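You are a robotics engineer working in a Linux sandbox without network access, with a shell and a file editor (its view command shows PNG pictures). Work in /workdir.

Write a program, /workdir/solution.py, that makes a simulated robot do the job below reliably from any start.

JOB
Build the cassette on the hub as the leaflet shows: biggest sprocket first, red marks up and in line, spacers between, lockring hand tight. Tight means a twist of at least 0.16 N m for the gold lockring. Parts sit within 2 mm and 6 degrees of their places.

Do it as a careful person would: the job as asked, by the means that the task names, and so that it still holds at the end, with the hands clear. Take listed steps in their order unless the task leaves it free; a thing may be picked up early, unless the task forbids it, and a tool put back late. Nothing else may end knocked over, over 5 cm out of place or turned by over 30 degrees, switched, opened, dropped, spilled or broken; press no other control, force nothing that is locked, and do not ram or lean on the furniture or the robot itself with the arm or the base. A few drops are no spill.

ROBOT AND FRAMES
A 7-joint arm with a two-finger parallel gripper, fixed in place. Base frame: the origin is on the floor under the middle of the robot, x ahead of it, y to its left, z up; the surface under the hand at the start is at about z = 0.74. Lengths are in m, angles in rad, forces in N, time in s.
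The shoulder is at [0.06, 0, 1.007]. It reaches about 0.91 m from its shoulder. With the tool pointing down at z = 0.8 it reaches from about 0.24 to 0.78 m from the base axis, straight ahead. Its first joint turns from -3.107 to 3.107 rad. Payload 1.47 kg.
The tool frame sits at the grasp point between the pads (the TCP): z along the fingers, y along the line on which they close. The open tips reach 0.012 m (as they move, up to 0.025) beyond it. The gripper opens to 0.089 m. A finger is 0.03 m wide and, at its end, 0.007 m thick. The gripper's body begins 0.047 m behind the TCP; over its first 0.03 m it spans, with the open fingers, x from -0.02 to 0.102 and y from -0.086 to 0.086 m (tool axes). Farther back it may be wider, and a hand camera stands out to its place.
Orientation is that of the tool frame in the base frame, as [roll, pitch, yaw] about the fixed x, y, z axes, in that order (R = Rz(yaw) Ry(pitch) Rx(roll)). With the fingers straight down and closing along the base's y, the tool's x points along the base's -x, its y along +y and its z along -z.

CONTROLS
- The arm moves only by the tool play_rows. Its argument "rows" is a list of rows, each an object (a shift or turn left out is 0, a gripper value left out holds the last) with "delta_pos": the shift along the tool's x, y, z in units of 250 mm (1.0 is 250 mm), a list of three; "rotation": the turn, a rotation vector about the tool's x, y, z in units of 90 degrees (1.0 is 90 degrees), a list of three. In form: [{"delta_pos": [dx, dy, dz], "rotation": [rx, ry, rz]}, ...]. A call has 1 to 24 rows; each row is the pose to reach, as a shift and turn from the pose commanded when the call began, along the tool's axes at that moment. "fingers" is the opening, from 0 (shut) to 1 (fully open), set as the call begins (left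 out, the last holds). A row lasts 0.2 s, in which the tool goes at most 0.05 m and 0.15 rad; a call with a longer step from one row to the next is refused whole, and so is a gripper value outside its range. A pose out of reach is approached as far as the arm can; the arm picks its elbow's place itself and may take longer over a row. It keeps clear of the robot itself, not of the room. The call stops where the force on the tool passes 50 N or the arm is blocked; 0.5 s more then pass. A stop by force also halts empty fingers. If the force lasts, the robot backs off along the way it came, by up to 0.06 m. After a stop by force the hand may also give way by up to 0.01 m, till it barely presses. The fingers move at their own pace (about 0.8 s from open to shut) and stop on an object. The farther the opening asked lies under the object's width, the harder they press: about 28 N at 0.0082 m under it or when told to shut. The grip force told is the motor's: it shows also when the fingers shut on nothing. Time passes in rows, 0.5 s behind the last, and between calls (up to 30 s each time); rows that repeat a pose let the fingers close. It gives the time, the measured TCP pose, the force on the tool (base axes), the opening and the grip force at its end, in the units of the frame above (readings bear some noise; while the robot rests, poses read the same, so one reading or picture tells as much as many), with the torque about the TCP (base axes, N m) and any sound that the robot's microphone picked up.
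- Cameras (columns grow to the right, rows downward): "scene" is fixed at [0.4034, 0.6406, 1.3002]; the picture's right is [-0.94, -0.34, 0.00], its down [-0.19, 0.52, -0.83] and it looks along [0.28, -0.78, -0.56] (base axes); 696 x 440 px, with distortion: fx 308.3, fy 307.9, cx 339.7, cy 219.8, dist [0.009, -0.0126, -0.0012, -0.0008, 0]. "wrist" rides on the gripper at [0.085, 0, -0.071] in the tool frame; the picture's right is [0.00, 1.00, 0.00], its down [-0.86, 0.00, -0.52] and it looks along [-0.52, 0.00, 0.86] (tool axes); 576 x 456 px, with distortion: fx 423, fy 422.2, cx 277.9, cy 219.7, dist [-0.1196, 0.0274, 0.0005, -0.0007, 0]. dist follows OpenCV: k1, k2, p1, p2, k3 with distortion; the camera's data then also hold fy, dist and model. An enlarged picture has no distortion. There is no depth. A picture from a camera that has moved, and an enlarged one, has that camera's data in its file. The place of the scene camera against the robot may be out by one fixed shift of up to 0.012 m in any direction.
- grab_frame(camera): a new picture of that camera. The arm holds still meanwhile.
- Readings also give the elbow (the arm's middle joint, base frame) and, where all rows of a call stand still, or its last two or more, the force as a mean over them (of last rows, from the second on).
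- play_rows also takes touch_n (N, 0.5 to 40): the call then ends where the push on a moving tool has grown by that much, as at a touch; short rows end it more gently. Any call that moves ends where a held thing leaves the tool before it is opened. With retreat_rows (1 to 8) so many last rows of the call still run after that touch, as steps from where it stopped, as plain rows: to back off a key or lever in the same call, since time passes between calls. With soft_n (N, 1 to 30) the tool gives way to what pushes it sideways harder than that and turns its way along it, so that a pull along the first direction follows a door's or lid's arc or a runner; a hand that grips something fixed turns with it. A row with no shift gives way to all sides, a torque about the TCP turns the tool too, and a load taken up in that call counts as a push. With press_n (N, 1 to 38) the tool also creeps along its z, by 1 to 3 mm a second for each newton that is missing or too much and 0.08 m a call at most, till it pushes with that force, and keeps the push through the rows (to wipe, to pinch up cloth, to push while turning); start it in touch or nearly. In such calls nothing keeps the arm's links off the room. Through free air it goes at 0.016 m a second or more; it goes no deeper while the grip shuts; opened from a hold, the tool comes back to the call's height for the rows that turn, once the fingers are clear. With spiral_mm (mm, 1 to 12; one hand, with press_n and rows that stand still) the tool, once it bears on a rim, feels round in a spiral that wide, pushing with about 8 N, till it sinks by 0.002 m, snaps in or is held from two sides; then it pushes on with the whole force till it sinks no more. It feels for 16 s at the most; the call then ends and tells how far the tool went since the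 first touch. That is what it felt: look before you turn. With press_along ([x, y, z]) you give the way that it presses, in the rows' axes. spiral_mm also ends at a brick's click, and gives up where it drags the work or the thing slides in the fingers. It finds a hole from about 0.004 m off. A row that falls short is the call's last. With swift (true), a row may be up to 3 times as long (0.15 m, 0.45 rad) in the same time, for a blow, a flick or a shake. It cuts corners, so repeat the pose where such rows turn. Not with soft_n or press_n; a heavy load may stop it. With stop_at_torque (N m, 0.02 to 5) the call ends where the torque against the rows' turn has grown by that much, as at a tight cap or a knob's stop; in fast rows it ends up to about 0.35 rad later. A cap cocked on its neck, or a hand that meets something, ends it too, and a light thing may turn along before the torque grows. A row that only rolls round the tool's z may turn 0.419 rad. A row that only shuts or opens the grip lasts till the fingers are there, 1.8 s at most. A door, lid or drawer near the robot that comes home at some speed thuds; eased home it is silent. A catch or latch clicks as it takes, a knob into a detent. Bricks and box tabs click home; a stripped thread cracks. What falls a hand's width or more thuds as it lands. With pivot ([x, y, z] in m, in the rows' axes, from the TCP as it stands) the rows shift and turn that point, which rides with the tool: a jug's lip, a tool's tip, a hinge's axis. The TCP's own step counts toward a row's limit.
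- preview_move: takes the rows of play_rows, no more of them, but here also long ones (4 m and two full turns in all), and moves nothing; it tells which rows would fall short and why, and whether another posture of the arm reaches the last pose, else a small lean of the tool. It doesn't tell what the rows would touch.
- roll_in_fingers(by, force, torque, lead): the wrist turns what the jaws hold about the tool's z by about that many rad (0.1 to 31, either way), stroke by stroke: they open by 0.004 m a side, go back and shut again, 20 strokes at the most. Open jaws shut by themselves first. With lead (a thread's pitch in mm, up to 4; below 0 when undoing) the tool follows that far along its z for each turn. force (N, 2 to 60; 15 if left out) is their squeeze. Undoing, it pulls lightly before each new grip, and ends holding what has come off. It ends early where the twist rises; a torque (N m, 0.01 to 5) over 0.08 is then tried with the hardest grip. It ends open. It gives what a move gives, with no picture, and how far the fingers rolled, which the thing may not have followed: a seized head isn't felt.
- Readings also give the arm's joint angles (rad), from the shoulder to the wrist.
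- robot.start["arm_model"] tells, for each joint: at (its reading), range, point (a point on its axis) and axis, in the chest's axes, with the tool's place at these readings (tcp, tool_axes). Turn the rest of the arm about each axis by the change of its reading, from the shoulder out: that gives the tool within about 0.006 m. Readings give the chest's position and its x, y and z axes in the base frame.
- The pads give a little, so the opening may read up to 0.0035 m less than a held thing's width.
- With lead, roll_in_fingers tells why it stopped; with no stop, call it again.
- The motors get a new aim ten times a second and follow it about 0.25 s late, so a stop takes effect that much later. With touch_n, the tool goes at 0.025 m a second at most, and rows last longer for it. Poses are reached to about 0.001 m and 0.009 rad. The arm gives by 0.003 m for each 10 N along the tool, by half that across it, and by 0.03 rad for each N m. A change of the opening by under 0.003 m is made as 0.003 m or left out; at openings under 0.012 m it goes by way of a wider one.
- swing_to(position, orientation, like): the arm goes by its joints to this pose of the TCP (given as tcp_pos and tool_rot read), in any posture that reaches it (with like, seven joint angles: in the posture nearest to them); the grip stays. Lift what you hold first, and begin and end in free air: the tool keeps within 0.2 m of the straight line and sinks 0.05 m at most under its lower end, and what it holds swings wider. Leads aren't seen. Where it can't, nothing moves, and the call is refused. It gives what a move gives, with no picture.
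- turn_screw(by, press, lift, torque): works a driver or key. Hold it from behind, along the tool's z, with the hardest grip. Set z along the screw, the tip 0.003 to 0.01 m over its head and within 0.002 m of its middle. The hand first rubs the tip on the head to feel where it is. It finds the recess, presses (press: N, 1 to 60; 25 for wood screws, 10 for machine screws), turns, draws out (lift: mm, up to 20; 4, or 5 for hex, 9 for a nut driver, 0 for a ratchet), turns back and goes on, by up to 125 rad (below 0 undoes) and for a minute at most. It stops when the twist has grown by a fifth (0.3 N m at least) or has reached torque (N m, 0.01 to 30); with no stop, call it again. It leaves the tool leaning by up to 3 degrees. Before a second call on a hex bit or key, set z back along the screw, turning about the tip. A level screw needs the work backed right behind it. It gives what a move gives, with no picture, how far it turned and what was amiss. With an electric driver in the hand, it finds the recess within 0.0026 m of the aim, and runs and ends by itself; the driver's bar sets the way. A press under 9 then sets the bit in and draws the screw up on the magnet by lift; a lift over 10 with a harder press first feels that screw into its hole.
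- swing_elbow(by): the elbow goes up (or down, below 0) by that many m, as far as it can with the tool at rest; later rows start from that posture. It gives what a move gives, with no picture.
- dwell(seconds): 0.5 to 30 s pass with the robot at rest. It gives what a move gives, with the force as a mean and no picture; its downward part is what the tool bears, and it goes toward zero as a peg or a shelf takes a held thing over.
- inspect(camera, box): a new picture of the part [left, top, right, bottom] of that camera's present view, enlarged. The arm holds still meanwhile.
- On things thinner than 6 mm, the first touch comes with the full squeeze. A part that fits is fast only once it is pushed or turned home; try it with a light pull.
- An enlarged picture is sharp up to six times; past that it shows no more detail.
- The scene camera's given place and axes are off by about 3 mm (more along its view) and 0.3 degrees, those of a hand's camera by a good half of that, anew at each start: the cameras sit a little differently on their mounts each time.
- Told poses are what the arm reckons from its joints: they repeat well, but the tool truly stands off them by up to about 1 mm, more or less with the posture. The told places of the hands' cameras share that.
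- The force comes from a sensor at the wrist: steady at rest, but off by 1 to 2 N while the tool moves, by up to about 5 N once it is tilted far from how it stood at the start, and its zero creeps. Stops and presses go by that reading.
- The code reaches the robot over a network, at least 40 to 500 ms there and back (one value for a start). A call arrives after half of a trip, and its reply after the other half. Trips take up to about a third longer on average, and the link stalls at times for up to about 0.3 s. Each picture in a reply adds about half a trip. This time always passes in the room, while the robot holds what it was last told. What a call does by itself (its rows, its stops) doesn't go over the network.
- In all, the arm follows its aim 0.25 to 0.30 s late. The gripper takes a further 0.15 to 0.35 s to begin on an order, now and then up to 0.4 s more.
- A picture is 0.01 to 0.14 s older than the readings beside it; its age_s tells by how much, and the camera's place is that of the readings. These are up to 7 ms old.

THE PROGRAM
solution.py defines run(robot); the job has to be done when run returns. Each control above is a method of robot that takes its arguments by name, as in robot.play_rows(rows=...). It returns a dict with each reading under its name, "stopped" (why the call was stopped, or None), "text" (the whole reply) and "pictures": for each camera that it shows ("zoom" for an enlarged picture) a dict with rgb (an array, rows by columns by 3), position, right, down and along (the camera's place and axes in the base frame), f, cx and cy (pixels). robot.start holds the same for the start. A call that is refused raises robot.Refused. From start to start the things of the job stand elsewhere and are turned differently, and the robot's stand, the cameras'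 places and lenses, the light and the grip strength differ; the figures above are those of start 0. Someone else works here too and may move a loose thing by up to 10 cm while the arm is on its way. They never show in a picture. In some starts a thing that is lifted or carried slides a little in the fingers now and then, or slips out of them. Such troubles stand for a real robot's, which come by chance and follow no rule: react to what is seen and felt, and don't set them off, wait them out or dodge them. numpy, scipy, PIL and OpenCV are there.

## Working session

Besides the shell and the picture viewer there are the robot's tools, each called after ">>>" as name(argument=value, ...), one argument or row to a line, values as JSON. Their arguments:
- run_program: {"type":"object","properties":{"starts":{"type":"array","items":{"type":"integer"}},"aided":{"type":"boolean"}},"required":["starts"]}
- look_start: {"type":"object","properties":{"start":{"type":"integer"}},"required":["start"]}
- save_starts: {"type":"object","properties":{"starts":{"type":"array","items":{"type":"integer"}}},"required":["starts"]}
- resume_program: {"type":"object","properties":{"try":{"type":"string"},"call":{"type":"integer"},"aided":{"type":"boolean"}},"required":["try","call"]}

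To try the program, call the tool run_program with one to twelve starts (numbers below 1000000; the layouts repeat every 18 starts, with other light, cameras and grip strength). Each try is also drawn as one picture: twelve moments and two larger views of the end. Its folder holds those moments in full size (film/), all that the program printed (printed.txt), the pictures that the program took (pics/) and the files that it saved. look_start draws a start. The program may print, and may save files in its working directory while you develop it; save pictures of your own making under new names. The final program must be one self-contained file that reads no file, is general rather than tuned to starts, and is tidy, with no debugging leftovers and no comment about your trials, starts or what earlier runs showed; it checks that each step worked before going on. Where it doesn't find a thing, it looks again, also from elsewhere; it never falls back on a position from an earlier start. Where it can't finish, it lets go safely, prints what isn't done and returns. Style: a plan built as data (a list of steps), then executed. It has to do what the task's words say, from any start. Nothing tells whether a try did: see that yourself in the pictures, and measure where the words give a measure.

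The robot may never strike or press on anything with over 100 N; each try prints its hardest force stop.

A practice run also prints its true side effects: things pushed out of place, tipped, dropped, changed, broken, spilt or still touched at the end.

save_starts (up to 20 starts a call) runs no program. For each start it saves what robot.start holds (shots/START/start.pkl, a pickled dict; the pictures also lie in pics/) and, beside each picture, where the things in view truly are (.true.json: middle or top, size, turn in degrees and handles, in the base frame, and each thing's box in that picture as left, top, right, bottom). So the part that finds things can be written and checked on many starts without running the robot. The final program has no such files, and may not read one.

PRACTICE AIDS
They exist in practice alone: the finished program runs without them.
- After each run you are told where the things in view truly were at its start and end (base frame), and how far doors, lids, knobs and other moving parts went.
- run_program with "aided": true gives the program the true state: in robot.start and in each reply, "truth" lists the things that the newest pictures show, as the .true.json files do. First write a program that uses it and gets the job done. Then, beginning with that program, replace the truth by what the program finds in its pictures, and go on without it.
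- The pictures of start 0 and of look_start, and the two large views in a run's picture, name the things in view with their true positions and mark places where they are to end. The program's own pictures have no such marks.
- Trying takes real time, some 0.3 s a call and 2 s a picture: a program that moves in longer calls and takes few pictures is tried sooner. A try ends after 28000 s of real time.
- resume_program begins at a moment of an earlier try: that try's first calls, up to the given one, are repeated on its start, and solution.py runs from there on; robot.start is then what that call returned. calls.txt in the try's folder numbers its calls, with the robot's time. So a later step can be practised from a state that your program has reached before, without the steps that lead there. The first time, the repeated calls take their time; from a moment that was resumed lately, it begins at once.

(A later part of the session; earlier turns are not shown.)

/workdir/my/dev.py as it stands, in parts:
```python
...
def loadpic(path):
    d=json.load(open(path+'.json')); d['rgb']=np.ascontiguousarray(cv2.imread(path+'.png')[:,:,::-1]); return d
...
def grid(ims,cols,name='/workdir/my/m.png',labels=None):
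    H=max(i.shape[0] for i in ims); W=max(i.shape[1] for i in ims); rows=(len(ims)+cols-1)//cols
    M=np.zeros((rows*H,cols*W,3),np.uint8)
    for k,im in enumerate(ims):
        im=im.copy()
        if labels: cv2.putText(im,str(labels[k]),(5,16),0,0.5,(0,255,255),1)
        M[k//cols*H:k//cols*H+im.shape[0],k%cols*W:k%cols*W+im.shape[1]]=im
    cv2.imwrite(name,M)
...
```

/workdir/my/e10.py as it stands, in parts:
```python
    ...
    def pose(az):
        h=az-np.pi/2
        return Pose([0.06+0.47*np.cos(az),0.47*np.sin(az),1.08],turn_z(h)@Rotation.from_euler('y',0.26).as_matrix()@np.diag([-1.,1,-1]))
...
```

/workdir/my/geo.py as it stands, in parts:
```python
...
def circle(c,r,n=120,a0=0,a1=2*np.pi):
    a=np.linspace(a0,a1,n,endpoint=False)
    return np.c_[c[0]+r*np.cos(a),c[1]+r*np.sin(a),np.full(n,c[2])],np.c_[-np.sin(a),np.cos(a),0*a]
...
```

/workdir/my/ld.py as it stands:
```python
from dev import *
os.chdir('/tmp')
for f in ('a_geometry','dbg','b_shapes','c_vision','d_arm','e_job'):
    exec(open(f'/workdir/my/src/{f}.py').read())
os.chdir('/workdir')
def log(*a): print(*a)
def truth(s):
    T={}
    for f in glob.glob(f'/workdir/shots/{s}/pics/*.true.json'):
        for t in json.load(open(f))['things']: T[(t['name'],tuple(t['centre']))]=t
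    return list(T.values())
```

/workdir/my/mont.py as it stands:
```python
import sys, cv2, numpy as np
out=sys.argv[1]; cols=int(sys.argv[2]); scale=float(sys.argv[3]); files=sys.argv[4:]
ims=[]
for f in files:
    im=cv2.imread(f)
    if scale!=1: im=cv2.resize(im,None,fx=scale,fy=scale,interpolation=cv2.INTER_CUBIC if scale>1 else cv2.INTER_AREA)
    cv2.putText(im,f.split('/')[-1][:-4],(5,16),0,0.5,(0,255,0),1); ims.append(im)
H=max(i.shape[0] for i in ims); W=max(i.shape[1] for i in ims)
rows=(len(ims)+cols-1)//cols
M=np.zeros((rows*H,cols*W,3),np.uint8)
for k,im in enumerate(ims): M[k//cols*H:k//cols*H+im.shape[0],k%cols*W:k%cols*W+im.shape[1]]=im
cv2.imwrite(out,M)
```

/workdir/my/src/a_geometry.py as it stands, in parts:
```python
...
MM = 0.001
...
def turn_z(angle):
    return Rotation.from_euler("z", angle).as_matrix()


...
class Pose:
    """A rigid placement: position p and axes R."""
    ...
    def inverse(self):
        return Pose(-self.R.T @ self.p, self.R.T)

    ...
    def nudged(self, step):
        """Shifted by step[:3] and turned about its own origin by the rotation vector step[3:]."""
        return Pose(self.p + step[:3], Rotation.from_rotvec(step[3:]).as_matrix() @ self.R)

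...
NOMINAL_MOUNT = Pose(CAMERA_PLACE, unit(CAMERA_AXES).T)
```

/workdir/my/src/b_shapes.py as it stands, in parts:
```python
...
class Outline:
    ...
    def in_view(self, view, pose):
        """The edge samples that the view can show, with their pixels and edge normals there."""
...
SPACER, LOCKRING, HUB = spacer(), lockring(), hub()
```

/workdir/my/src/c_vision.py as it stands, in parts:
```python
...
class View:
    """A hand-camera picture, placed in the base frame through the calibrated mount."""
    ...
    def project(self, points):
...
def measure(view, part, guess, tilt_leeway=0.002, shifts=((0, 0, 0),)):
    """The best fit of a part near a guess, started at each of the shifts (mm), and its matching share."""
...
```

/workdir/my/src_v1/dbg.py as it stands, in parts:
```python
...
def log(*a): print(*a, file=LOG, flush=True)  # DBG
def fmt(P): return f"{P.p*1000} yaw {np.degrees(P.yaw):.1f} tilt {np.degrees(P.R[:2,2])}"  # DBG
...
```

```bash
cd /workdir; cat > my/lg.sh <<'E'
#!/bin/bash
# usage: lg.sh run from-pattern lines
grep -v "mean force" /workdir/runs/$1/log.txt | grep -A$3 -m1 -- "$2" | sed -e 's/ T \[[^]]*\]//' -e 's/; the commanded pose now.*//' -e "s/the force on the tool changed by as much as was asked/touch/" | grep -v "note: \[.stopped in row" | cut -c1-${4:-200}
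E
chmod +x my/lg.sh; my/lg.sh 023_start7 "put on spacer 1" 105
```

```text
===== put on spacer 1
  grip: cost 2.9 wrists 10 -3 lean 16 gap 14.3 dist 115 contact 0.0
  above t 80.7 p [720.7 118.8 821.8] err [ 0.35 -0.49 -0.11  1.57 -3.73 -0.16] F [0.1, 0.3, -0.2] w 0.0528 g 0.0 q [-2.31  0.71]
   locate spacer [713.39 122.   771.59] yaw -0.0 tilt [-0.15 -0.13] share 0.73 True shift [-5.18  2.72  0.59] all [0.26 0.72 0.73 0.69] [0.95 0.94 0.93]
  grip: cost 3.2 wrists 10 -3 lean 16 gap 11.3 dist 116 contact 0.0
  down t 84.3 p [715.5 121.9 794.7] err [ 0.33 -0.12  0.19  1.57 -3.73 -0.16] F [0.3, 0.2, -0.3] w 0.0528 g 0.0 q [-2.34  0.75]
   not arrived [ 1.33  0.68  4.59  3.52 -6.71  1.4 ] None
  grip t 85.8 p [716.5 122.7 799.1] err [ 1.33  0.68  0.    3.52 -6.71  1.4 ] F [-0.3, 0.3, 5.4] w 0.0296 g 0.1 q [-2.34  0.75]
  LOST t 85.8 p [716.5 122.7 799.1] err [ 1.33  0.68  0.    3.52 -6.71  1.4 ] F [-0.3, 0.3, 5.4] w 0.0296 g 0.1 q [-2.34  0.75]
TROUBLE the spacer isn't in the hand
survey 10.0 0.68 [1, 0, 1, 1, 1, 1, 1, 1, 1, 1, 10, 1]
found [(0.93, '[585.81  61.04 771.  ] yaw 0.0 tilt [0. 0.]'), (0.91, '[725.81  29.04 771.  ] yaw 0.0 tilt [0. 0.]'), (0.89, '[739.81  17.04 741.36] yaw 0.0 tilt [0. 0.]'), (0.85, '[697.81 -33.96 741.3
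  grip: cost 3.0 wrists 10 -3 lean 16 gap 13.1 dist 116 contact 0.0
  above t 104.4 p [718.2 120.8 828.2] err [-0.39  0.   -0.07 -0.39  0.25 -0.71] F [0.2, 0.2, -0.2] w 0.0528 g 0.0 q [-0.34  0.03]
   locate spacer [716.48 120.87 774.19] yaw -0.0 tilt [-0.15 -0.05] share 0.73 True shift [-0.33  0.83 -3.17] all [0.72 0.72 0.73 0.73] [0.93 0.93 0.86]
  grip: cost 3.0 wrists 10 -3 lean 16 gap 13.3 dist 115 contact 0.0
  down t 108.0 p [717.7 120.5 797.9] err [-0.56 -0.39  0.8  -0.39  0.25 -0.71] F [0.3, 0.3, -0.3] w 0.0528 g 0.0 q [-0.31  0.02]
   not arrived [ 0.84  0.41  4.6   3.5  -4.71  1.4 ] None
  grip t 110.1 p [719.1 121.3 801.7] err [ 0.84  0.41  0.    3.5  -4.71  1.4 ] F [-0.5, 0.5, 5.5] w 0.0296 g 0.0 q [-0.31  0.02]
  LOST t 110.1 p [719.1 121.3 801.7] err [ 0.84  0.41  0.    3.5  -4.71  1.4 ] F [-0.5, 0.5, 5.5] w 0.0296 g 0.0 q [-0.31  0.02]
TROUBLE the spacer isn't in the hand
   not arrived [-0.36 -0.39 -4.4   1.52  1.27  0.84] None
survey 10.0 0.68 [1, 0, 1, 1, 1, 1, 1, 1, 1, 1, 10, 1]
found [(0.9, '[738.77  17.32 741.36] yaw 0.0 tilt [0. 0.]'), (0.86, '[695.77 -32.68 741.36] yaw 0.0 tilt [0. 0.]'), (0.7, '[635.77  20.32 768.36] yaw 0.0 tilt [0. 0.]'), (0.94, '[674.77  71.32 777.36]
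  grip: cost 3.0 wrists 10 -3 lean 16 gap 13.0 dist 118 contact 0.0
  above t 127.7 p [717.3 118.7 828.5] err [-0.25  0.36  0.23  1.53  0.27 -3.16] F [0.1, 0.3, -0.4] w 0.0525 g 0.2 q [-0.12  0.17]
   locate spacer [716.41 119.39 774.33] yaw 0.0 tilt [-0.12  0.07] share 0.72 True shift [ 0.64  1.08 -3.03] all [0.71 0.72 0.7  0.66] [0.93 0.92 0.87]
  grip: cost 3.1 wrists 10 -3 lean 16 gap 12.5 dist 116 contact 0.0
  down t 131.3 p [718.2 120.2 797.6] err [ 0.01  0.79  0.36  1.53  0.27 -3.16] F [0.0, 0.3, -0.2] w 0.0525 g 0.1 q [-0.11  0.17]
  grip t 132.8 p [718.8 120.7 799.9] err [ 0.61  1.29  2.66  4.43 -1.71 -2.33] F [0.1, 0.9, 2.5] w 0.0296 g 0.5 q [-0.11  0.17]
  LOST t 132.8 p [718.8 120.7 799.9] err [ 0.61  1.29  2.66  4.43 -1.71 -2.33] F [0.1, 0.9, 2.5] w 0.0296 g 0.5 q [-0.11  0.17]
TROUBLE the spacer isn't in the hand
survey 10.0 0.68 [1, 0, 1, 1, 1, 1, 1, 1, 1, 1, 9, 1]
found [(0.9, '[725.62  29.58 771.  ] yaw 0.0 tilt [0. 0.]'), (0.78, '[686.62 -20.42 771.  ] yaw 0.0 tilt [0. 0.]'), (0.71, '[635.62  20.58 771.  ] yaw 0.0 tilt [0. 0.]'), (0.88, '[736.62  17.58 741.36
  grip: cost 3.3 wrists -4 -3 lean 16 gap 9.6 dist 179 contact 0.0
  above t 150.7 p [675.7  71.5 827.6] err [ 0.   -0.41 -0.67  0.34  0.32 -2.02] F [0.3, 0.2, -0.3] w 0.0528 g 0.0 q [-0.09 -0.16]
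   locate spacer [673.9   71.68 774.11] yaw -0.0 tilt [-0.24 -0.05] share 0.76 True shift [-0.72  0.1  -3.25] all [0.76 0.76 0.76 0.71] [0.95 0.95 0.9 ]
  grip: cost 3.4 wrists -4 -3 lean 16 gap 8.4 dist 179 contact 0.0
  down t 154.4 p [676.1  72.1 796.8] err [ 0.45  0.09 -0.23  0.34  0.32 -2.02] F [0.1, 0.4, -0.2] w 0.0528 g 0.0 q [-0.07 -0.17]
  grip t 155.9 p [676.1  72.2 797. ] err [ 0.45  0.19 -0.03  0.34  0.32 -2.02] F [0.0, 0.7, 0.3] w 0.0409 g 27.7 q [-0.07 -0.17]
  sight t 160.1 p [712.2 200.2 909.4] err [ 0.    0.1  -0.38  1.29 -2.99  0.12] F [0.1, 0.1, -0.5] w 0.0409 g 27.7 q [-0.03 -0.08]
   hub [772.69 221.   861.96] yaw -134.7 tilt [-0.01 -0.  ] share 0.78 moved [ 0.9  -0.73  3.42]
   locate spacer [709.33 199.78 885.93] yaw 0.0 tilt [-0.69  1.43] share 0.72 True shift [-1.09  0.62 -0.5 ] all [0.71 0.7  0.72 0.71 0.68] [0.89 0.87 0.86 0.78]
  over t 163.0 p [775.9 220.7 902.6] err [-0.27 -0.57 -0.07  2.79 -2.92 -2.85] F [-0.2, 0.0, -0.5] w 0.0409 g 27.5 q [ 0.04 -0.26]
   locate spacer [772.88 220.68 879.41] yaw -0.0 tilt [-0.34 -0.82] share 0.75 True shift [0.23 0.04 0.48] all [0.75 0.75 0.73 0.73 0.72] [0.87 0.87 0.82 0.72]
  hover t 165.4 p [775.9 221.7 889.7] err [ 0.   -0.3  -0.47  4.25  0.91  0.06] F [-0.1, -0.1, -0.4] w 0.0409 g 27.7 q [ 0.09 -0.43]
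  off axis [-0.02 -0.2   4.88]
  insert -29.1 goal -28.6 seat -31.0 t 169.9 p [776.  221.4 855.7] err [ 0.1  -0.6   2.5   1.84 -2.26 -1.  ] F [-1.0, -0.4, 3.3] w 0.0409 g 27.9 q [ 0.09 -0.44]
   hub [772.83 220.88 862.28] yaw -134.7 tilt [-0.01  0.  ] share 0.78 moved [ 0.14 -0.12  0.31]
  seated -26.0 expected -31.0 score 0.73 others 0.68
===== put on the 19-tooth sprocket
  grip: cost 3.2 wrists 28 0 lean 16 gap 32.8 dist 314 contact 3.3
  above t 180.8 p [460.1 230.5 818.9] err [-0.2   0.    0.    3.32  3.39 -0.35] F [0.0, 0.0, -0.3] w 0.0887 g 0.1 q [0.06 0.86]
   locate 19-tooth sprocket [456.17 230.91 778.69] yaw -148.9 tilt [-0.21 -0.12] share 0.98 True shift [-2.79  0.47  2.19] all [0.21 0.97 0.97 0.98] [0.8  0.76 0.64]
  grip: cost 3.2 wrists 28 0 lean 16 gap 35.3 dist 317 contact 3.3
  down t 184.4 p [457.5 230.8 794.3] err [-0.01 -0.18  0.4   3.39  1.42  2.57] F [-0.2, 0.2, -0.1] w 0.0887 g 0.0 q [0.03 0.93]
  grip t 185.7 p [457.5 230.9 794.6] err [-0.01 -0.08  0.7  -5.38 -0.02  4.04] F [0.0, -0.1, 0.3] w 0.0789 g 28.0 q [0.02 0.94]
  sight t 190.5 p [711.3 202.8 906.7] err [-0.15  0.22  0.    0.12 -3.89  3.79] F [0.1, -0.3, -0.9] w 0.0789 g 28.2 q [0.06 0.04]
   hub [772.62 221.11 862.1 ] yaw -134.6 tilt [-0.01 -0.  ] share 0.77 moved [-0.21  0.23 -0.17]
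   locate 19-tooth sprocket [709.8  202.   890.66] yaw -134.4 tilt [-0.18  0.04] share 0.87 True shift [-0.45 -0.25  0.  ] all [0.86 0.86 0.87] [0.55 0.51]
  over t 193.2 p [774.3 221.7 894.6] err [-0.1  -0.01 -0.21 -0.12 -3.14  0.93] F [0.1, 0.0, -0.6] w 0.0789 g 27.6 q [0.05 0.03]
   locate 19-tooth sprocket [772.91 220.78 878.56] yaw -134.5 tilt [-0.19  0.09] share 0.87 True shift [-0.02  0.04 -0.01] all [0.87 0.87 0.87 0.87] [0.6  0.59 0.48]
  hover t 195.5 p [774.5 221.6 882.2] err [ 0.07 -0.05 -0.62 -1.56 -3.7   1.45] F [-0.1, -0.2, -0.7] w 0.0789 g 28.2 q [0.05 0.03]
  off axis [ 0.13 -0.07  4.18]
   not arrived [ 0.37 -0.25 27.12 -2.16 -1.79  1.45] stopped in row 9: touch
  insert -5.1 goal -29.2 seat -29.2 t 197.9 p [774.8 221.4 872.9] err [ 0.37 -0.25  0.   -2.16 -1.79  1.45] F [-0.4, -0.1, 0.2] w 0.0789 g 28.4 q [0.05 0.03]
   wiggle (5, 0.0004, 0.026)
   not arrived [  0.37  -0.35 -24.9    1.76  -4.76  -5.73] None
  insert -30.0 goal -29.2 seat -29.2 t 201.4 p [774.8 221.3 848. ] err [ 0.37 -0.35  1.35  1.76 -4.76 -5.73] F [-3.1, -1.3, 4.5] w 0.0789 g 27.7 q [0.05 0.04]
   hub [772.52 220.88 862.11] yaw -134.6 tilt [-0.01 -0.  ] share 0.77 moved [-0.1  -0.23  0.  ]
  seated -30.7 expected -29.2 score 0.70 others 0.55
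===== put on spacer 2
  grip: cost 2.9 wrists -76 -3 lean 16 gap 16.5 dist 124 contact 0.0
  above t 213.0 p [664.4 162.5 828.3] err [-0.2   0.14  0.03  3.74  0.42 -3.28] F [-0.2, -0.5, -0.2] w 0.0528 g 0.0 q [ 0.41 -1.42]
   locate spacer [665.37 161.51 774.73] yaw -0.0 tilt [-0.01 -0.13] share 0.75 True shift [ 0.75  0.93 -2.63] all [0.74 0.71 0.75 0.73] [0.96 0.96 0.91]
  grip: cost 2.8 wrists -76 -3 lean 16 gap 16.9 dist 123 contact 0.0
  down t 216.8 p [665.8 163.2 797.9] err [ 0.45 -0.09  0.25  3.73  1.56 -2.95] F [-0.1, -0.3, -0.2] w 0.0528 g 0.1 q [ 0.4  -1.43]
  grip t 218.1 p [665.7 163.3 798. ] err [ 0.35  0.01  0.35 -4.24 -1.57 -3.83] F [-0.2, -0.4, 0.0] w 0.0409 g 26.8 q [ 0.39 -1.42]
  sight t 223.7 p [712.5 199.6 914. ] err [0.3  0.13 0.27 0.1  1.96 1.6 ] F [0.0, -0.1, -0.4] w 0.0409 g 26.7 q [ 0.09 -0.03]
   hub [772.81 220.8  862.51] yaw -134.7 tilt [-0.01  0.  ] share 0.77 moved [ 0.29 -0.08  0.4 ]
   locate spacer [710.64 199.13 890.91] yaw 0.0 tilt [-0.22  0.39] share 0.72 True shift [-0.3   0.14 -0.13] all [0.72 0.72 0.72 0.71 0.7 ] [0.91 0.9  0.86 0.77]
   note: ['out of reach, approached as far as the arm can: row 9 (row 9: the arm is stretched; short by 0.006 m and 0.105 rad)']
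   not arrived [ -5.96  -1.72  11.05  -6.67  -0.03 110.71] None
  over t 226.9 p [767.6 216.9 914.3] err [0. 0. 0. 0. 0. 0.] F [0.5, -0.2, -0.4] w 0.0409 g 27.1 q [-0.21  1.13]
   locate spacer [766.73 219.14 890.25] yaw 0.0 tilt [ 0.26 -0.52] share 0.72 True shift [-0.1   0.1  -0.46] all [0.7  0.72 0.69 0.71 0.33] [0.87 0.87 0.82 0.74]
   note: ['out of reach, approached as far as the arm can: row 1 (row 1: the arm is stretched; short by 0.002 m and 0.122 rad)']
   not arrived [  -4.62   -2.37   23.06   20.47   -5.13 1214.35] None
  hover t 228.7 p [766.8 216.9 914.8] err [0. 0. 0. 0. 0. 0.] F [0.2, 0.0, -0.1] w 0.0409 g 27.1 q [-0.2   1.15]
  off axis [-7.12 -1.63 28.46]
TROUBLE the spacer couldn't be brought over the hub
   note: ['out of reach, approached as far as the arm can: row 2 (row 2: the arm is stretched; short by 0.009 m and 0.0 rad)']
   not arrived [-0.6  -1.   -8.9  -0.07 -2.78  0.53] None
   note: ['out of reach, approached as far as the arm can: row 2 (row 2: the arm is stretched; short by 0.007 m and 0.105 rad)']
   not arrived [ -34.54  -62.49    7.66   16.93   -9.95 1207.46] None
  sight t 231.1 p [765.6 216.8 922.4] err [0. 0. 0. 0. 0. 0.] F [0.2, 0.1, -0.2] w 0.0409 g 26.8 q [-0.21  1.15]
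   hub [772.99 220.46 862.68] yaw -134.4 tilt [-0. -0.] share 0.35 moved [ 0.18 -0.34  0.17]
   locate spacer [764.66 218.9  898.77] yaw -1.4 tilt [-0.31 -0.95] share 0.70 True shift [ 0.06 -0.12  0.12] all [0.7  0.67 0.65 0.68 0.3 ] [0.87 0.86 0.81 0.71]
   note: ['out of reach, approached as far as the arm can: row 1 (row 1: the arm is stretched; short by 0.001 m and 0.122 rad)']
   not arrived [  -6.4    -2.57   18.59   11.48  -13.22 1198.26] None
  over t 233.0 p [765.1 216.6 922.2] err [0. 0. 0. 0. 0. 0.] F [0.3, 0.1, -0.3] w 0.0409 g 26.6 q [-0.21  1.16]
   locate spacer [764.13 218.43 898.57] yaw -1.9 tilt [-0.39 -0.83] share 0.69 True shift [ 0.06 -0.04  0.1 ] all [0.69 0.67 0.68 0.69 0.35] [0.87 0.86 0.8  0.71]
   note: ['out of reach, approached as far as the arm can: row 1 (row 1: the arm is stretched; short by 0.003 m and 0.105 rad)']
   not arrived [  -7.18   -2.7    29.7     7.41  -17.93 1168.36] None
  hover t 234.6 p [764.3 216.5 921.2] err [0. 0. 0. 0. 0. 0.] F [0.4, 0.2, -0.2] w 0.0409 g 26.9 q [-0.21  1.19]
  off axis [-9.22 -2.09 35.08]
```

```bash
cd /workdir; my/lg.sh 023_start0 "put on spacer 5" 52; my/lg.sh 023_start0 "put on spacer 8" 30
```

```text
===== put on spacer 5
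  grip: cost 1.2 wrists -111 -94 lean 0 gap 9.4 dist 204 contact 0.0
  above t 475.9 p [ 378.  -441.2  819.8] err [ 0.    0.    0.07  3.38 -0.34 -1.77] F [0.3, -0.1, -0.2] w 0.0528 g 0.0 q [-2.2 -1.5]
   locate spacer [ 377.38 -444.84  772.4 ] yaw -0.0 tilt [-0.04 -0.36] share 0.74 True shift [ 0.4  -2.71  1.4 ] all [0.27 0.72 0.35 0.74] [0.94 0.94 0.93]
  grip: cost 1.1 wrists -101 -94 lean 0 gap 9.8 dist 206 contact 0.0
  down t 480.2 p [ 377.  -445.1  793.4] err [-0.38 -0.26  0.27  1.88 -2.37 -3.24] F [0.1, 0.3, -0.2] w 0.0528 g 0.0 q [-2.29 -1.33]
  grip t 481.7 p [ 376.9 -445.3  793.6] err [-0.48 -0.46  0.47  1.88 -2.37 -3.24] F [0.5, 0.0, 0.1] w 0.0408 g 28.3 q [-2.29 -1.33]
  sight t 486.5 p [ 526.4 -384.   908. ] err [-0.16 -0.46  0.16  3.77 -1.4  -3.96] F [0.2, 0.3, -0.3] w 0.0408 g 27.5 q [-2.18 -1.37]
   hub [ 554.28 -337.9   857.81] yaw 179.5 tilt [-0. -0.] share 0.34 moved [ 1.04  0.59 -0.46]
   locate spacer [ 526.05 -383.18  886.95] yaw 13.5 tilt [ 0.05 -0.01] share 0.72 True shift [-0.56  0.16  0.24] all [0.72 0.69 0.71 0.7  0.28] [0.87 0.86 0.81 0.76]
  over t 489.7 p [ 552.8 -339.4  896.8] err [-0.61 -0.25  0.21  0.3  -0.71 -4.96] F [0.2, 0.1, -0.2] w 0.0408 g 28.0 q [-2.16 -1.27]
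   locate spacer [ 552.63 -338.55  875.68] yaw 0.0 tilt [-0.03  0.52] share 0.75 True shift [-0.16 -0.15 -0.29] all [0.73 0.75 0.75 0.73] [0.83 0.83 0.76]
  hover t 492.2 p [ 553.3 -339.4  885. ] err [-0.44 -0.29  0.12  2.42  2.65 -2.59] F [0.2, 0.2, -0.3] w 0.0408 g 27.9 q [-2.15 -1.49]
  off axis [-0.49 -0.24  5.48]
   not arrived [-0.14 -0.89 19.57  2.42  2.65 -4.59] stopped in row 5: touch
  insert 2.9 goal -13.7 seat -14.4 t 494.1 p [ 553.6 -340.   882.4] err [-0.14 -0.89  0.    2.42  2.65 -4.59] F [-0.1, 0.0, 0.6] w 0.0408 g 27.1 q [-2.15 -1.49]
   wiggle (5, 0.0004, 0.026)
   not arrived [  1.26   0.91 -13.1    5.13  -5.67   0.32] None
  insert -10.2 goal -13.7 seat -14.4 t 497.8 p [ 555.  -338.2  869.3] err [ 1.26  0.91  0.27  5.13 -5.67  0.32] F [3.5, 1.2, 0.9] w 0.0408 g 27.8 q [-2.15 -1.48]
   wiggle (5, 0.0004, 0.026)
  insert -12.1 goal -13.7 seat -14.4 t 501.5 p [ 555.2 -338.3  867.4] err [ 1.46  0.81  1.53  4.14 -2.04  0.37] F [0.9, 2.6, 5.1] w 0.0408 g 27.3 q [-2.15 -1.48]
   wiggle (5, 0.0004, 0.026)
  insert -12.2 goal -13.7 seat -14.4 t 505.2 p [ 555.2 -338.2  867.3] err [ 1.46  0.91  1.44 -0.62 -3.94 -1.66] F [1.1, 2.4, 4.8] w 0.0408 g 28.2 q [-2.14 -1.47]
   wiggle (8, 0.0009000000000000001, 0.04)
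  insert -12.3 goal -13.7 seat -14.4 t 508.9 p [ 555.3 -338.1  867.2] err [ 1.56  1.01  2.1  -3.49 -3.07 -1.66] F [2.3, 1.8, 7.0] w 0.0408 g 28.4 q [-2.13 -1.47]
   wiggle (12, 0.0014, 0.05)
  insert -12.3 goal -13.7 seat -14.4 t 512.5 p [ 555.4 -338.2  867.2] err [ 1.66  0.91  3.06  2.35 -7.97 -0.71] F [1.0, 2.7, 10.2] w 0.0408 g 27.6 q [-2.12 -1.46]
TROUBLE the spacer doesn't go down the hub
   not arrived [-0.47 -1.01 -4.58  6.62 -0.71 -2.61] None
  sight t 516.9 p [ 537.5 -390.   903.3] err [-0.47 -1.01  0.    6.62 -0.71 -2.61] F [0.0, 0.1, 0.0] w 0.0408 g 27.8 q [-2.12 -1.58]
   hub [ 554.44 -337.99  858.04] yaw 179.9 tilt [-0.  0.] share 0.32 moved [ 1.2   0.51 -0.23]
   locate spacer [ 536.8  -389.53  882.16] yaw 13.5 tilt [-0.87 -3.47] share 0.88 True shift [-0.12 -0.31 -0.04] all [0.88 0.85 0.6  0.58] [0.9  0.89 0.86]
  over t 520.1 p [ 553.3 -338.   897.4] err [-0.89 -0.37  0.51  4.93  0.59 -2.57] F [0.0, 0.1, -0.3] w 0.0408 g 27.9 q [-2.1  -1.44]
   locate spacer [ 552.76 -338.28  876.75] yaw 0.0 tilt [ 0.02 -0.6 ] share 0.83 True shift [0.13 0.39 0.42] all [0.82 0.83 0.82 0.82 0.35] [0.87 0.86 0.82 0.72]
  hover t 525.4 p [ 553.3 -337.6  884.3] err [ 0.    0.11 -0.17  4.98  0.75 -0.09] F [0.0, 0.0, -0.2] w 0.0408 g 28.1 q [-2.06 -1.65]
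  off axis [-0.64  0.22  5.19]
   not arrived [-0.32 -0.09 18.88  4.98  0.75 -0.09] stopped in row 4: touch
  insert 3.2 goal -12.7 seat -14.4 t 527.1 p [ 553.6 -337.8  882.3] err [-0.32 -0.09  0.    4.98  0.75 -0.09] F [0.1, 0.2, 0.2] w 0.0408 g 27.7 q [-2.06 -1.64]
   wiggle (5, 0.0004, 0.026)
   not arrived [ 1.28  1.31 -9.4   2.92 -0.31  2.97] None
  insert -6.2 goal -12.7 seat -14.4 t 530.8 p [ 555.2 -336.4  872.9] err [ 1.28  1.31  0.36  2.92 -0.31  2.97] F [4.1, 0.1, 1.2] w 0.0408 g 27.8 q [-2.06 -1.63]
   wiggle (5, 0.0004, 0.026)
   not arrived [ 1.38  1.11 -4.84  4.81 -2.42  2.07] None
  insert -11.4 goal -12.7 seat -14.4 t 534.5 p [ 555.3 -336.6  867.7] err [ 1.38  1.11  1.38  4.81 -2.42  2.07] F [3.2, 0.7, 4.6] w 0.0408 g 27.9 q [-2.06 -1.63]
   wiggle (5, 0.0004, 0.026)
  insert -11.3 goal -12.7 seat -14.4 t 538.2 p [ 555.4 -336.5  867.8] err [ 1.48  1.21  1.41  1.81 -2.26 -1.92] F [3.4, 0.6, 4.7] w 0.0408 g 27.6 q [-2.06 -1.62]
   wiggle (8, 0.0009000000000000001, 0.04)
  insert -11.6 goal -12.7 seat -14.4 t 541.9 p [ 555.6 -336.8  867.5] err [ 1.68  0.91  2.25  6.79 -2.56 -6.93] F [1.5, 1.1, 7.5] w 0.0408 g 27.9 q [-2.05 -1.62]
   hub [ 554.33 -337.58  858.78] yaw 179.6 tilt [ 0. -0.] share 0.31 moved [1.09 0.91 0.51]
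  seated -15.6 expected -14.4 score 0.48 others 0.43
===== put on the 14-tooth sprocket
===== put on spacer 8
  grip: cost 1.1 wrists -107 -94 lean 0 gap 9.4 dist 265 contact 0.0
  above t 810.2 p [ 312.4 -449.7  819.1] err [ 0.    0.   -0.63  6.01  3.37 -4.23] F [0.2, 0.1, -0.5] w 0.0528 g 0.1 q [-1.99 -1.32]
   locate spacer [ 313.14 -451.48  771.19] yaw -0.0 tilt [-0.   -0.06] share 0.77 True shift [ 0.08 -1.07  0.19] all [0.77 0.77 0.76 0.76] [0.95 0.94 0.94]
  grip: cost 1.0 wrists -107 -94 lean 0 gap 10.4 dist 265 contact 0.0
  down t 814.4 p [ 314.  -451.3  791.3] err [ 0.86  0.18 -0.62  6.    3.38 -2.23] F [0.1, 0.1, -0.5] w 0.0528 g 0.0 q [-2.05 -1.29]
  grip t 816.1 p [ 313.6 -451.3  791.6] err [ 0.46  0.18 -0.32  6.    3.38 -2.23] F [0.2, 0.0, -0.5] w 0.0408 g 28.2 q [-2.05 -1.29]
  sight t 821.1 p [ 527.5 -385.   907.1] err [ 0.    0.    0.06  5.55 -0.1  -4.95] F [0.1, 0.1, -0.3] w 0.0408 g 27.7 q [-2.01 -1.3 ]
   hub [ 554.13 -338.23  857.23] yaw -179.9 tilt [-0. -0.] share 0.33 moved [ 0.89  0.26 -1.04]
   locate spacer [ 525.74 -385.88  883.03] yaw 0.0 tilt [ 0.46 -0.14] share 0.45 True shift [-1.12 -0.65 -3.24] all [0.41 0.4  0.42 0.34 0.45] [0.84 0.82 0.81 0.77]
TROUBLE the spacer doesn't show in the hand
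  sight t 825.6 p [ 526.9 -384.1  907. ] err [ 0.03  0.   -0.04  4.69  0.41 -2.95] F [0.2, 0.2, -0.4] w 0.0408 g 29.0 q [-2.  -1.3]
   hub [ 554.12 -338.06  857.37] yaw 179.8 tilt [-0.  0.] share 0.35 moved [ 0.88  0.43 -0.9 ]
   locate spacer [ 525.12 -385.08  883.53] yaw 0.0 tilt [ 0.26 -0.03] share 0.46 True shift [-1.07 -0.61 -3.16] all [0.42 0.4  0.41 0.34 0.46] [0.84 0.82 0.81 0.76]
  over t 828.8 p [ 554.4 -336.3  899.7] err [-0.    1.03  0.49 -0.04  1.35  0.36] F [0.1, 0.3, -0.4] w 0.0408 g 27.9 q [-1.96 -1.42]
   locate spacer [ 554.09 -334.7   880.34] yaw -0.0 tilt [0.34 0.47] share 0.42 True shift [0.8  2.66 4.37] all [0.4  0.42 0.37 0.4  0.38] [0.8  0.76 0.73 0.7 ]
TROUBLE the spacer doesn't show in the hand
  sight t 833.4 p [ 537.9 -388.6  910.1] err [-0.54 -0.26 -0.11  4.84 -3.24 -1.66] F [0.2, 0.1, -0.6] w 0.0408 g 28.1 q [-1.99 -1.53]
   hub [ 554.42 -337.94  857.76] yaw 179.7 tilt [-0.  0.] share 0.33 moved [ 1.18  0.55 -0.51]
   locate spacer [ 536.67 -389.5   886.25] yaw 13.7 tilt [ 0.19 -0.15] share 0.45 True shift [-0.07 -0.17 -0.27] all [0.45 0.4  0.43 0.45] [0.87 0.86 0.82]
  over t 836.5 p [ 553.9 -337.   899.6] err [-0.45  0.18  0.11  3.9   1.72 -1.67] F [0.1, 0.0, -0.2] w 0.0408 g 27.9 q [-1.96 -1.42]
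   locate spacer [ 553.72 -335.88  879.85] yaw -0.0 tilt [0.34 0.7 ] share 0.42 True shift [0.74 2.29 4.06] all [0.38 0.42 0.42 0.41 0.38] [0.81 0.76 0.74 0.7 ]
TROUBLE the spacer doesn't show in the hand
  sight t 841.4 p [ 537.9 -387.9  910.6] err [-0.31  0.38  0.11  1.98  2.3   0.33] F [0.2, 0.2, -0.4] w 0.0408 g 27.7 q [-1.97 -1.52]
   hub [ 554.53 -338.12  857.78] yaw 179.4 tilt [-0.  0.] share 0.34 moved [ 1.29  0.37 -0.49]
   locate spacer [ 536.87 -389.09  886.61] yaw 13.7 tilt [ 0.01 -0.03] share 0.45 True shift [0.06 0.06 0.13] all [0.45 0.43 0.43 0.44] [0.88 0.86 0.81]
TROUBLE the spacer doesn't show in the hand
  sight t 845.7 p [ 538.2 -388.2  910.5] err [-0.01  0.08  0.01  3.9   1.72  0.33] F [0.2, 0.0, -0.5] w 0.0408 g 27.6 q [-1.99 -1.53]
   hub [ 554.55 -337.95  858.18] yaw 179.4 tilt [-0.  0.] share 0.32 moved [ 1.31  0.54 -0.09]
   locate spacer [ 537.38 -389.49  886.98] yaw 0.0 tilt [-0.5   0.04] share 0.45 True shift [0.17 0.15 0.3 ] all [0.45 0.41 0.43 0.45] [0.87 0.85 0.81]
  over t 848.8 p [ 554.  -336.2  899.4] err [-0.17  0.95  0.22  1.74 -0.5  -2.46] F [0.1, 0.0, -0.6] w 0.0408 g 28.2 q [-1.93 -1.64]
```

```bash
cd /workdir; ls runs/023_start7/pics | grep wrist.png | tr '\n' ' '; echo; ls runs/023_start0/pics | grep wrist.png | tr '\n' ' '; grep -n "grab" runs/023_start7/calls.txt | awk '{printf "%s@%s ", $1, $2}'; echo; head -30 runs/023_start7/log.txt | grep -E "mount|hub"; head -30 runs/023_start0/log.txt | grep -E "mount|hub"; grep "   hub" runs/023_start0/log.txt | awk '{print $(NF-5), $(NF-4), $(NF-3)}' | tr '\n' ' ' | cut -c1-900
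```

```text
000_wrist.png 002_wrist.png 006_wrist.png 009_wrist.png 012_wrist.png 015_wrist.png 018_wrist.png 021_wrist.png 024_wrist.png 028_wrist.png 036_wrist.png 038_wrist.png 047_wrist.png 051_wrist.png 062_wrist.png 066_wrist.png 076_wrist.png 080_wrist.png 089_wrist.png 093_wrist.png 100_wrist.png 103_wrist.png 110_wrist.png 113_wrist.png 120_wrist.png 123_wrist.png 131_wrist.png 134_wrist.png 141_wrist.png 144_wrist.png 148_wrist.png 150_wrist.png 154_wrist.png 157_wrist.png 161_wrist.png 163_wrist.png 167_wrist.png 169_wrist.png 
000_wrist.png 002_wrist.png 006_wrist.png 009_wrist.png 012_wrist.png 015_wrist.png 018_wrist.png 021_wrist.png 024_wrist.png 027_wrist.png 030_wrist.png 034_wrist.png 042_wrist.png 044_wrist.png 057_wrist.png 062_wrist.png 070_wrist.png 072_wrist.png 092_wrist.png 095_wrist.png 102_wrist.png 105_wrist.png 114_wrist.png 118_wrist.png 124_wrist.png 127_wrist.png 135_wrist.png 138_wrist.png 145_wrist.png 147_wrist.png 155_wrist.png 158_wrist.png 165_wrist.png 167_wrist.png 181_wrist.png 184_wrist.png 191_wrist.png 193_wrist.png 202_wrist.png 205_wrist.png 212_wrist.png 214_wrist.png 227_wrist.png 231_wrist.png 237_wrist.png 239_wrist.png 248_wrist.png 251_wrist.png 257_wrist.png 260_wrist.png 271_wrist.png 273_wrist.png 286_wrist.png 289_wrist.png 295_wrist.png 297_wrist.png 307_wrist.png 310_wrist.png 316_wrist.png 319_wrist.png 329_wrist.png 331_wrist.png 342_wrist.png 346_wrist.png 353_wrist.png 355_wrist.png 362_wrist.png 365_wrist.png 372_wrist.png 374_wrist.png 383_wrist.png 385_wrist.png 394_wrist.png 397_wrist.png 403_wrist.png 405_wrist.png 414_wrist.png 417_wrist.png 423_wrist.png 426_wrist.png 428_wrist.png 431_wrist.png 433_wrist.png 437_wrist.png 440_wrist.png 442_wrist.png 2:2@1.0 5:5@8.1 7:7@13.1 9:9@19.2 11:11@25.1 13:13@31.1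 15:15@36.2 17:17@43.1 20:20@48.9 26:26@59.5 28:28@62.2 35:35@76.5 38:38@80.9 46:46@96.5 49:49@104.5 57:57@119.7 60:60@127.8 68:68@143.0 71:71@150.8 77:77@160.3 79:79@163.1 85:85@175.1 88:88@180.9 94:94@190.7 96:96@193.4 103:103@207.2 106:106@213.1 112:112@223.9 114:114@227.0 118:118@231.3 120:120@233.1 124:124@237.1 126:126@239.0 130:130@242.7 132:132@244.4 136:136@248.1 138:138@249.9 
mount [ 1.76 -1.44 -2.45 -0.92  0.28  0.95] 0.9013964533805847
hub [(0.61, array([776., 222.]), -136)]
===== find the hub
hub candidates [(0.7646669745445251, '[772.84 220.83 857.  ] yaw -136.0 tilt [0. 0.]')]
hub [771.78 220.64 860.98] yaw -134.6 tilt [-0.  0.] True [771.7  220.57 861.42] yaw -134.5 tilt [0. 0.] 0.6527625322341919 r 0.7450994846327673
mount [ 0.49  0.43 -1.13  0.14  1.15 -0.71] 0.9548762440681458
hub [(0.69, array([ 553., -337.]), 152)]
===== find the hub
hub candidates [(0.7315912246704102, '[ 554.54 -337.11  857.  ] yaw 180.0 tilt [0. 0.]')]
hub [ 553.96 -336.4   858.78] yaw -179.6 tilt [ 0. -0.] True [ 553.88 -336.38  859.09] yaw -179.6 tilt [ 0.01 -0.01] 0.6192000508308411 r 0.5975513083958609
moved [ 0.41 share 0.32 moved 0.34 moved [ 0.43 moved [ share 0.69 moved 0.68 moved [ share 0.70 moved share 0.69 moved 0.69 moved [0.11 0.69 moved [ share 0.69 moved share 0.67 moved 0.70 moved [ share 0.69 moved share 0.71 moved share 0.70 moved 0.40 moved [ 0.35 moved [ 0.34 moved [ 0.32 moved [ share 0.31 moved moved [ 1.01 0.37 moved [ 0.34 moved [ share 0.32 moved 0.29 moved [ 0.31 moved [ moved [ 1.19 0.36 moved [ 0.32 moved [ 0.28 moved [ share 0.28 moved 0.34 moved [ 0.33 moved [ moved [ 0.88 0.33 moved [ 0.34 moved [ 0.32 moved [ 
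```

```bash
cd /workdir; p=runs/023_start7/pics; q=runs/023_start0/pics; python3 my/mont.py /tmp/m.png 3 0.9 $p/051_wrist.png $p/066_wrist.png $p/080_wrist.png $q/042_wrist.png $q/102_wrist.png $q/237_wrist.png $q/423_wrist.png $q/426_wrist.png $q/417_wrist.png
```

```text
(no output)
```

View /tmp/m.png

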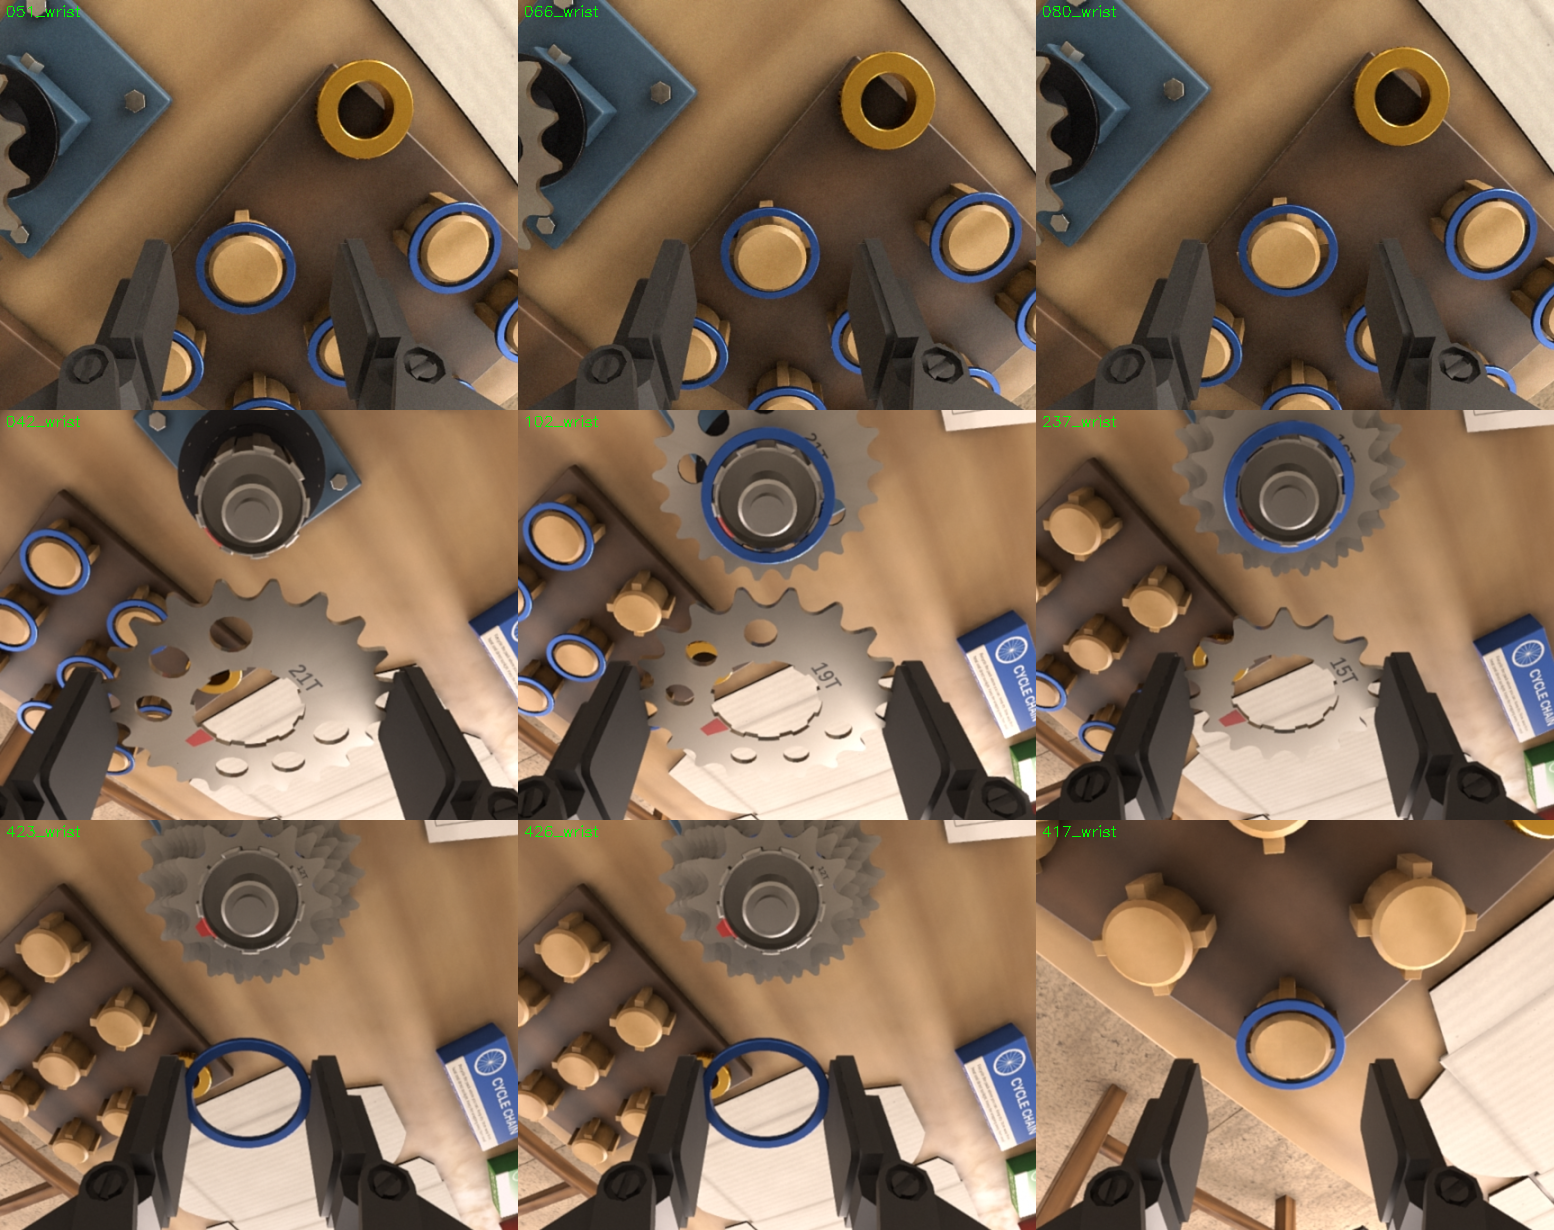

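```bash
cd /workdir/my; cat dev.py | head -60; cat > ov.py <<'E'
from ld import *
def pic(run,n): return loadpic(f'/workdir/runs/{run}/pics/{n:03d}_wrist.png')
def mount_of(run):
    import re
    l=[x for x in open(f'/workdir/runs/{run}/log.txt') if x.startswith('mount')][0]
    v=np.array(re.findall(r'-?\d+\.?\d*',l.split(']')[0]),float)/1000
    return NOMINAL_MOUNT.nudged(v)
def overlay(view,part,pose,half=110,scale=4,outline=None):
    c=view.project(pose.p[None])[0].round().astype(int)
    im=cv2.copyMakeBorder(view.rgb[...,::-1].copy(),200,200,200,200,cv2.BORDER_CONSTANT)
    im=im[c[1]+200-half:c[1]+200+half,c[0]+200-half:c[0]+200+half]
    im=cv2.resize(im,None,fx=scale,fy=scale,interpolation=cv2.INTER_CUBIC)
    _,px,_=(outline or part.outline).in_view(view,pose)
    for p in (px-(c-half)+0.5)*scale-0.5: cv2.circle(im,tuple(np.round(p).astype(int)),1,(0,255,0),-1)
    return im
E
sed -n '/^def loadpic/,/^def /p' dev.py
```

```text
import sys, json, pickle, glob, os
sys.path.insert(0,'/workdir/my')
import numpy as np, cv2
np.set_printoptions(suppress=True,precision=2,linewidth=170)
def loadpic(path):
    d=json.load(open(path+'.json')); d['rgb']=np.ascontiguousarray(cv2.imread(path+'.png')[:,:,::-1]); return d
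def draw(view,items,scale=1):
    im=view.rgb[:,:,::-1].copy()
    if scale!=1: im=cv2.resize(im,None,fx=scale,fy=scale,interpolation=cv2.INTER_CUBIC)
    for o,pose in items:
        for u,v in o.in_view(view,pose)[1]:
            x,y=int(round((u+.5)*scale-.5)),int(round((v+.5)*scale-.5)); im[y:y+2,x:x+2]=(0,255,0)
    return im
def grid(ims,cols,name='/workdir/my/m.png',labels=None):
    H=max(i.shape[0] for i in ims); W=max(i.shape[1] for i in ims); rows=(len(ims)+cols-1)//cols
    M=np.zeros((rows*H,cols*W,3),np.uint8)
    for k,im in enumerate(ims):
        im=im.copy()
        if labels: cv2.putText(im,str(labels[k]),(5,16),0,0.5,(0,255,255),1)
        M[k//cols*H:k//cols*H+im.shape[0],k%cols*W:k%cols*W+im.shape[1]]=im
    cv2.imwrite(name,M)
TEETH={'twenty-one':21,'nineteen':19,'seventeen':17,'sixteen':16,'fifteen':15,'fourteen':14,'thirteen':13,'twelve':12,'eleven':11}
def loadpic(path):
    d=json.load(open(path+'.json')); d['rgb']=np.ascontiguousarray(cv2.imread(path+'.png')[:,:,::-1]); return d
def draw(view,items,scale=1):
```

```bash
cd /workdir/my; sed -i "s#_wrist.png')#_wrist')#" ov.py; cat > t1.py <<'E'
from ov import *
run='023_start0'; M=mount_of(run)
ims=[];lab=[]
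hub=Pose([0.5538,-0.338,0.858],turn_z(np.pi))
for n in (42,102,237):
    v=View(pic(run,n),M); p,s=measure(v,HUB,hub); print(n,fmt(p),s)
    ims.append(overlay(v,HUB,p,half=75,scale=4)); lab.append(f'{n} {s:.2f}')
for n,g in ((423,[525.74,-385.88,883.03]),(426,[525.12,-385.08,883.5]),(417,[313.14,-451.48,771.19])):
    v=View(pic(run,n),M); p,s=measure(v,SPACER,Pose(np.array(g)*MM),0.03); print(n,fmt(p),s,(v.tool.inverse()@p).p*1000)
    ims.append(overlay(v,SPACER,p,half=75,scale=4)); lab.append(f'{n} {s:.2f}')
grid(ims,3,'/tmp/m.png',lab)
E
python3 t1.py
```

```text
42 [ 553.75 -338.12  857.84] yaw -179.9 tilt [-0. -0.] 0.7035764455795288
102 [ 553.83 -338.12  857.76] yaw 180.0 tilt [ 0. -0.] 0.7015576958656311
237 [ 555.27 -337.28  859.91] yaw -180.0 tilt [-0.01  0.  ] 0.6909273266792297
423 [ 525.75 -385.83  883.09] yaw 0.0 tilt [ 0.42 -0.17] 0.4511980712413788 [-1.58 -0.7  23.6 ]
426 [ 525.12 -385.06  883.55] yaw 0.0 tilt [ 0.26 -0.03] 0.43934008479118347 [-1.55 -0.66 23.55]
417 [ 313.17 -451.45  771.27] yaw -0.0 tilt [-0.05 -0.13] 0.7568181753158569 [-0.76  2.21 47.87]
```

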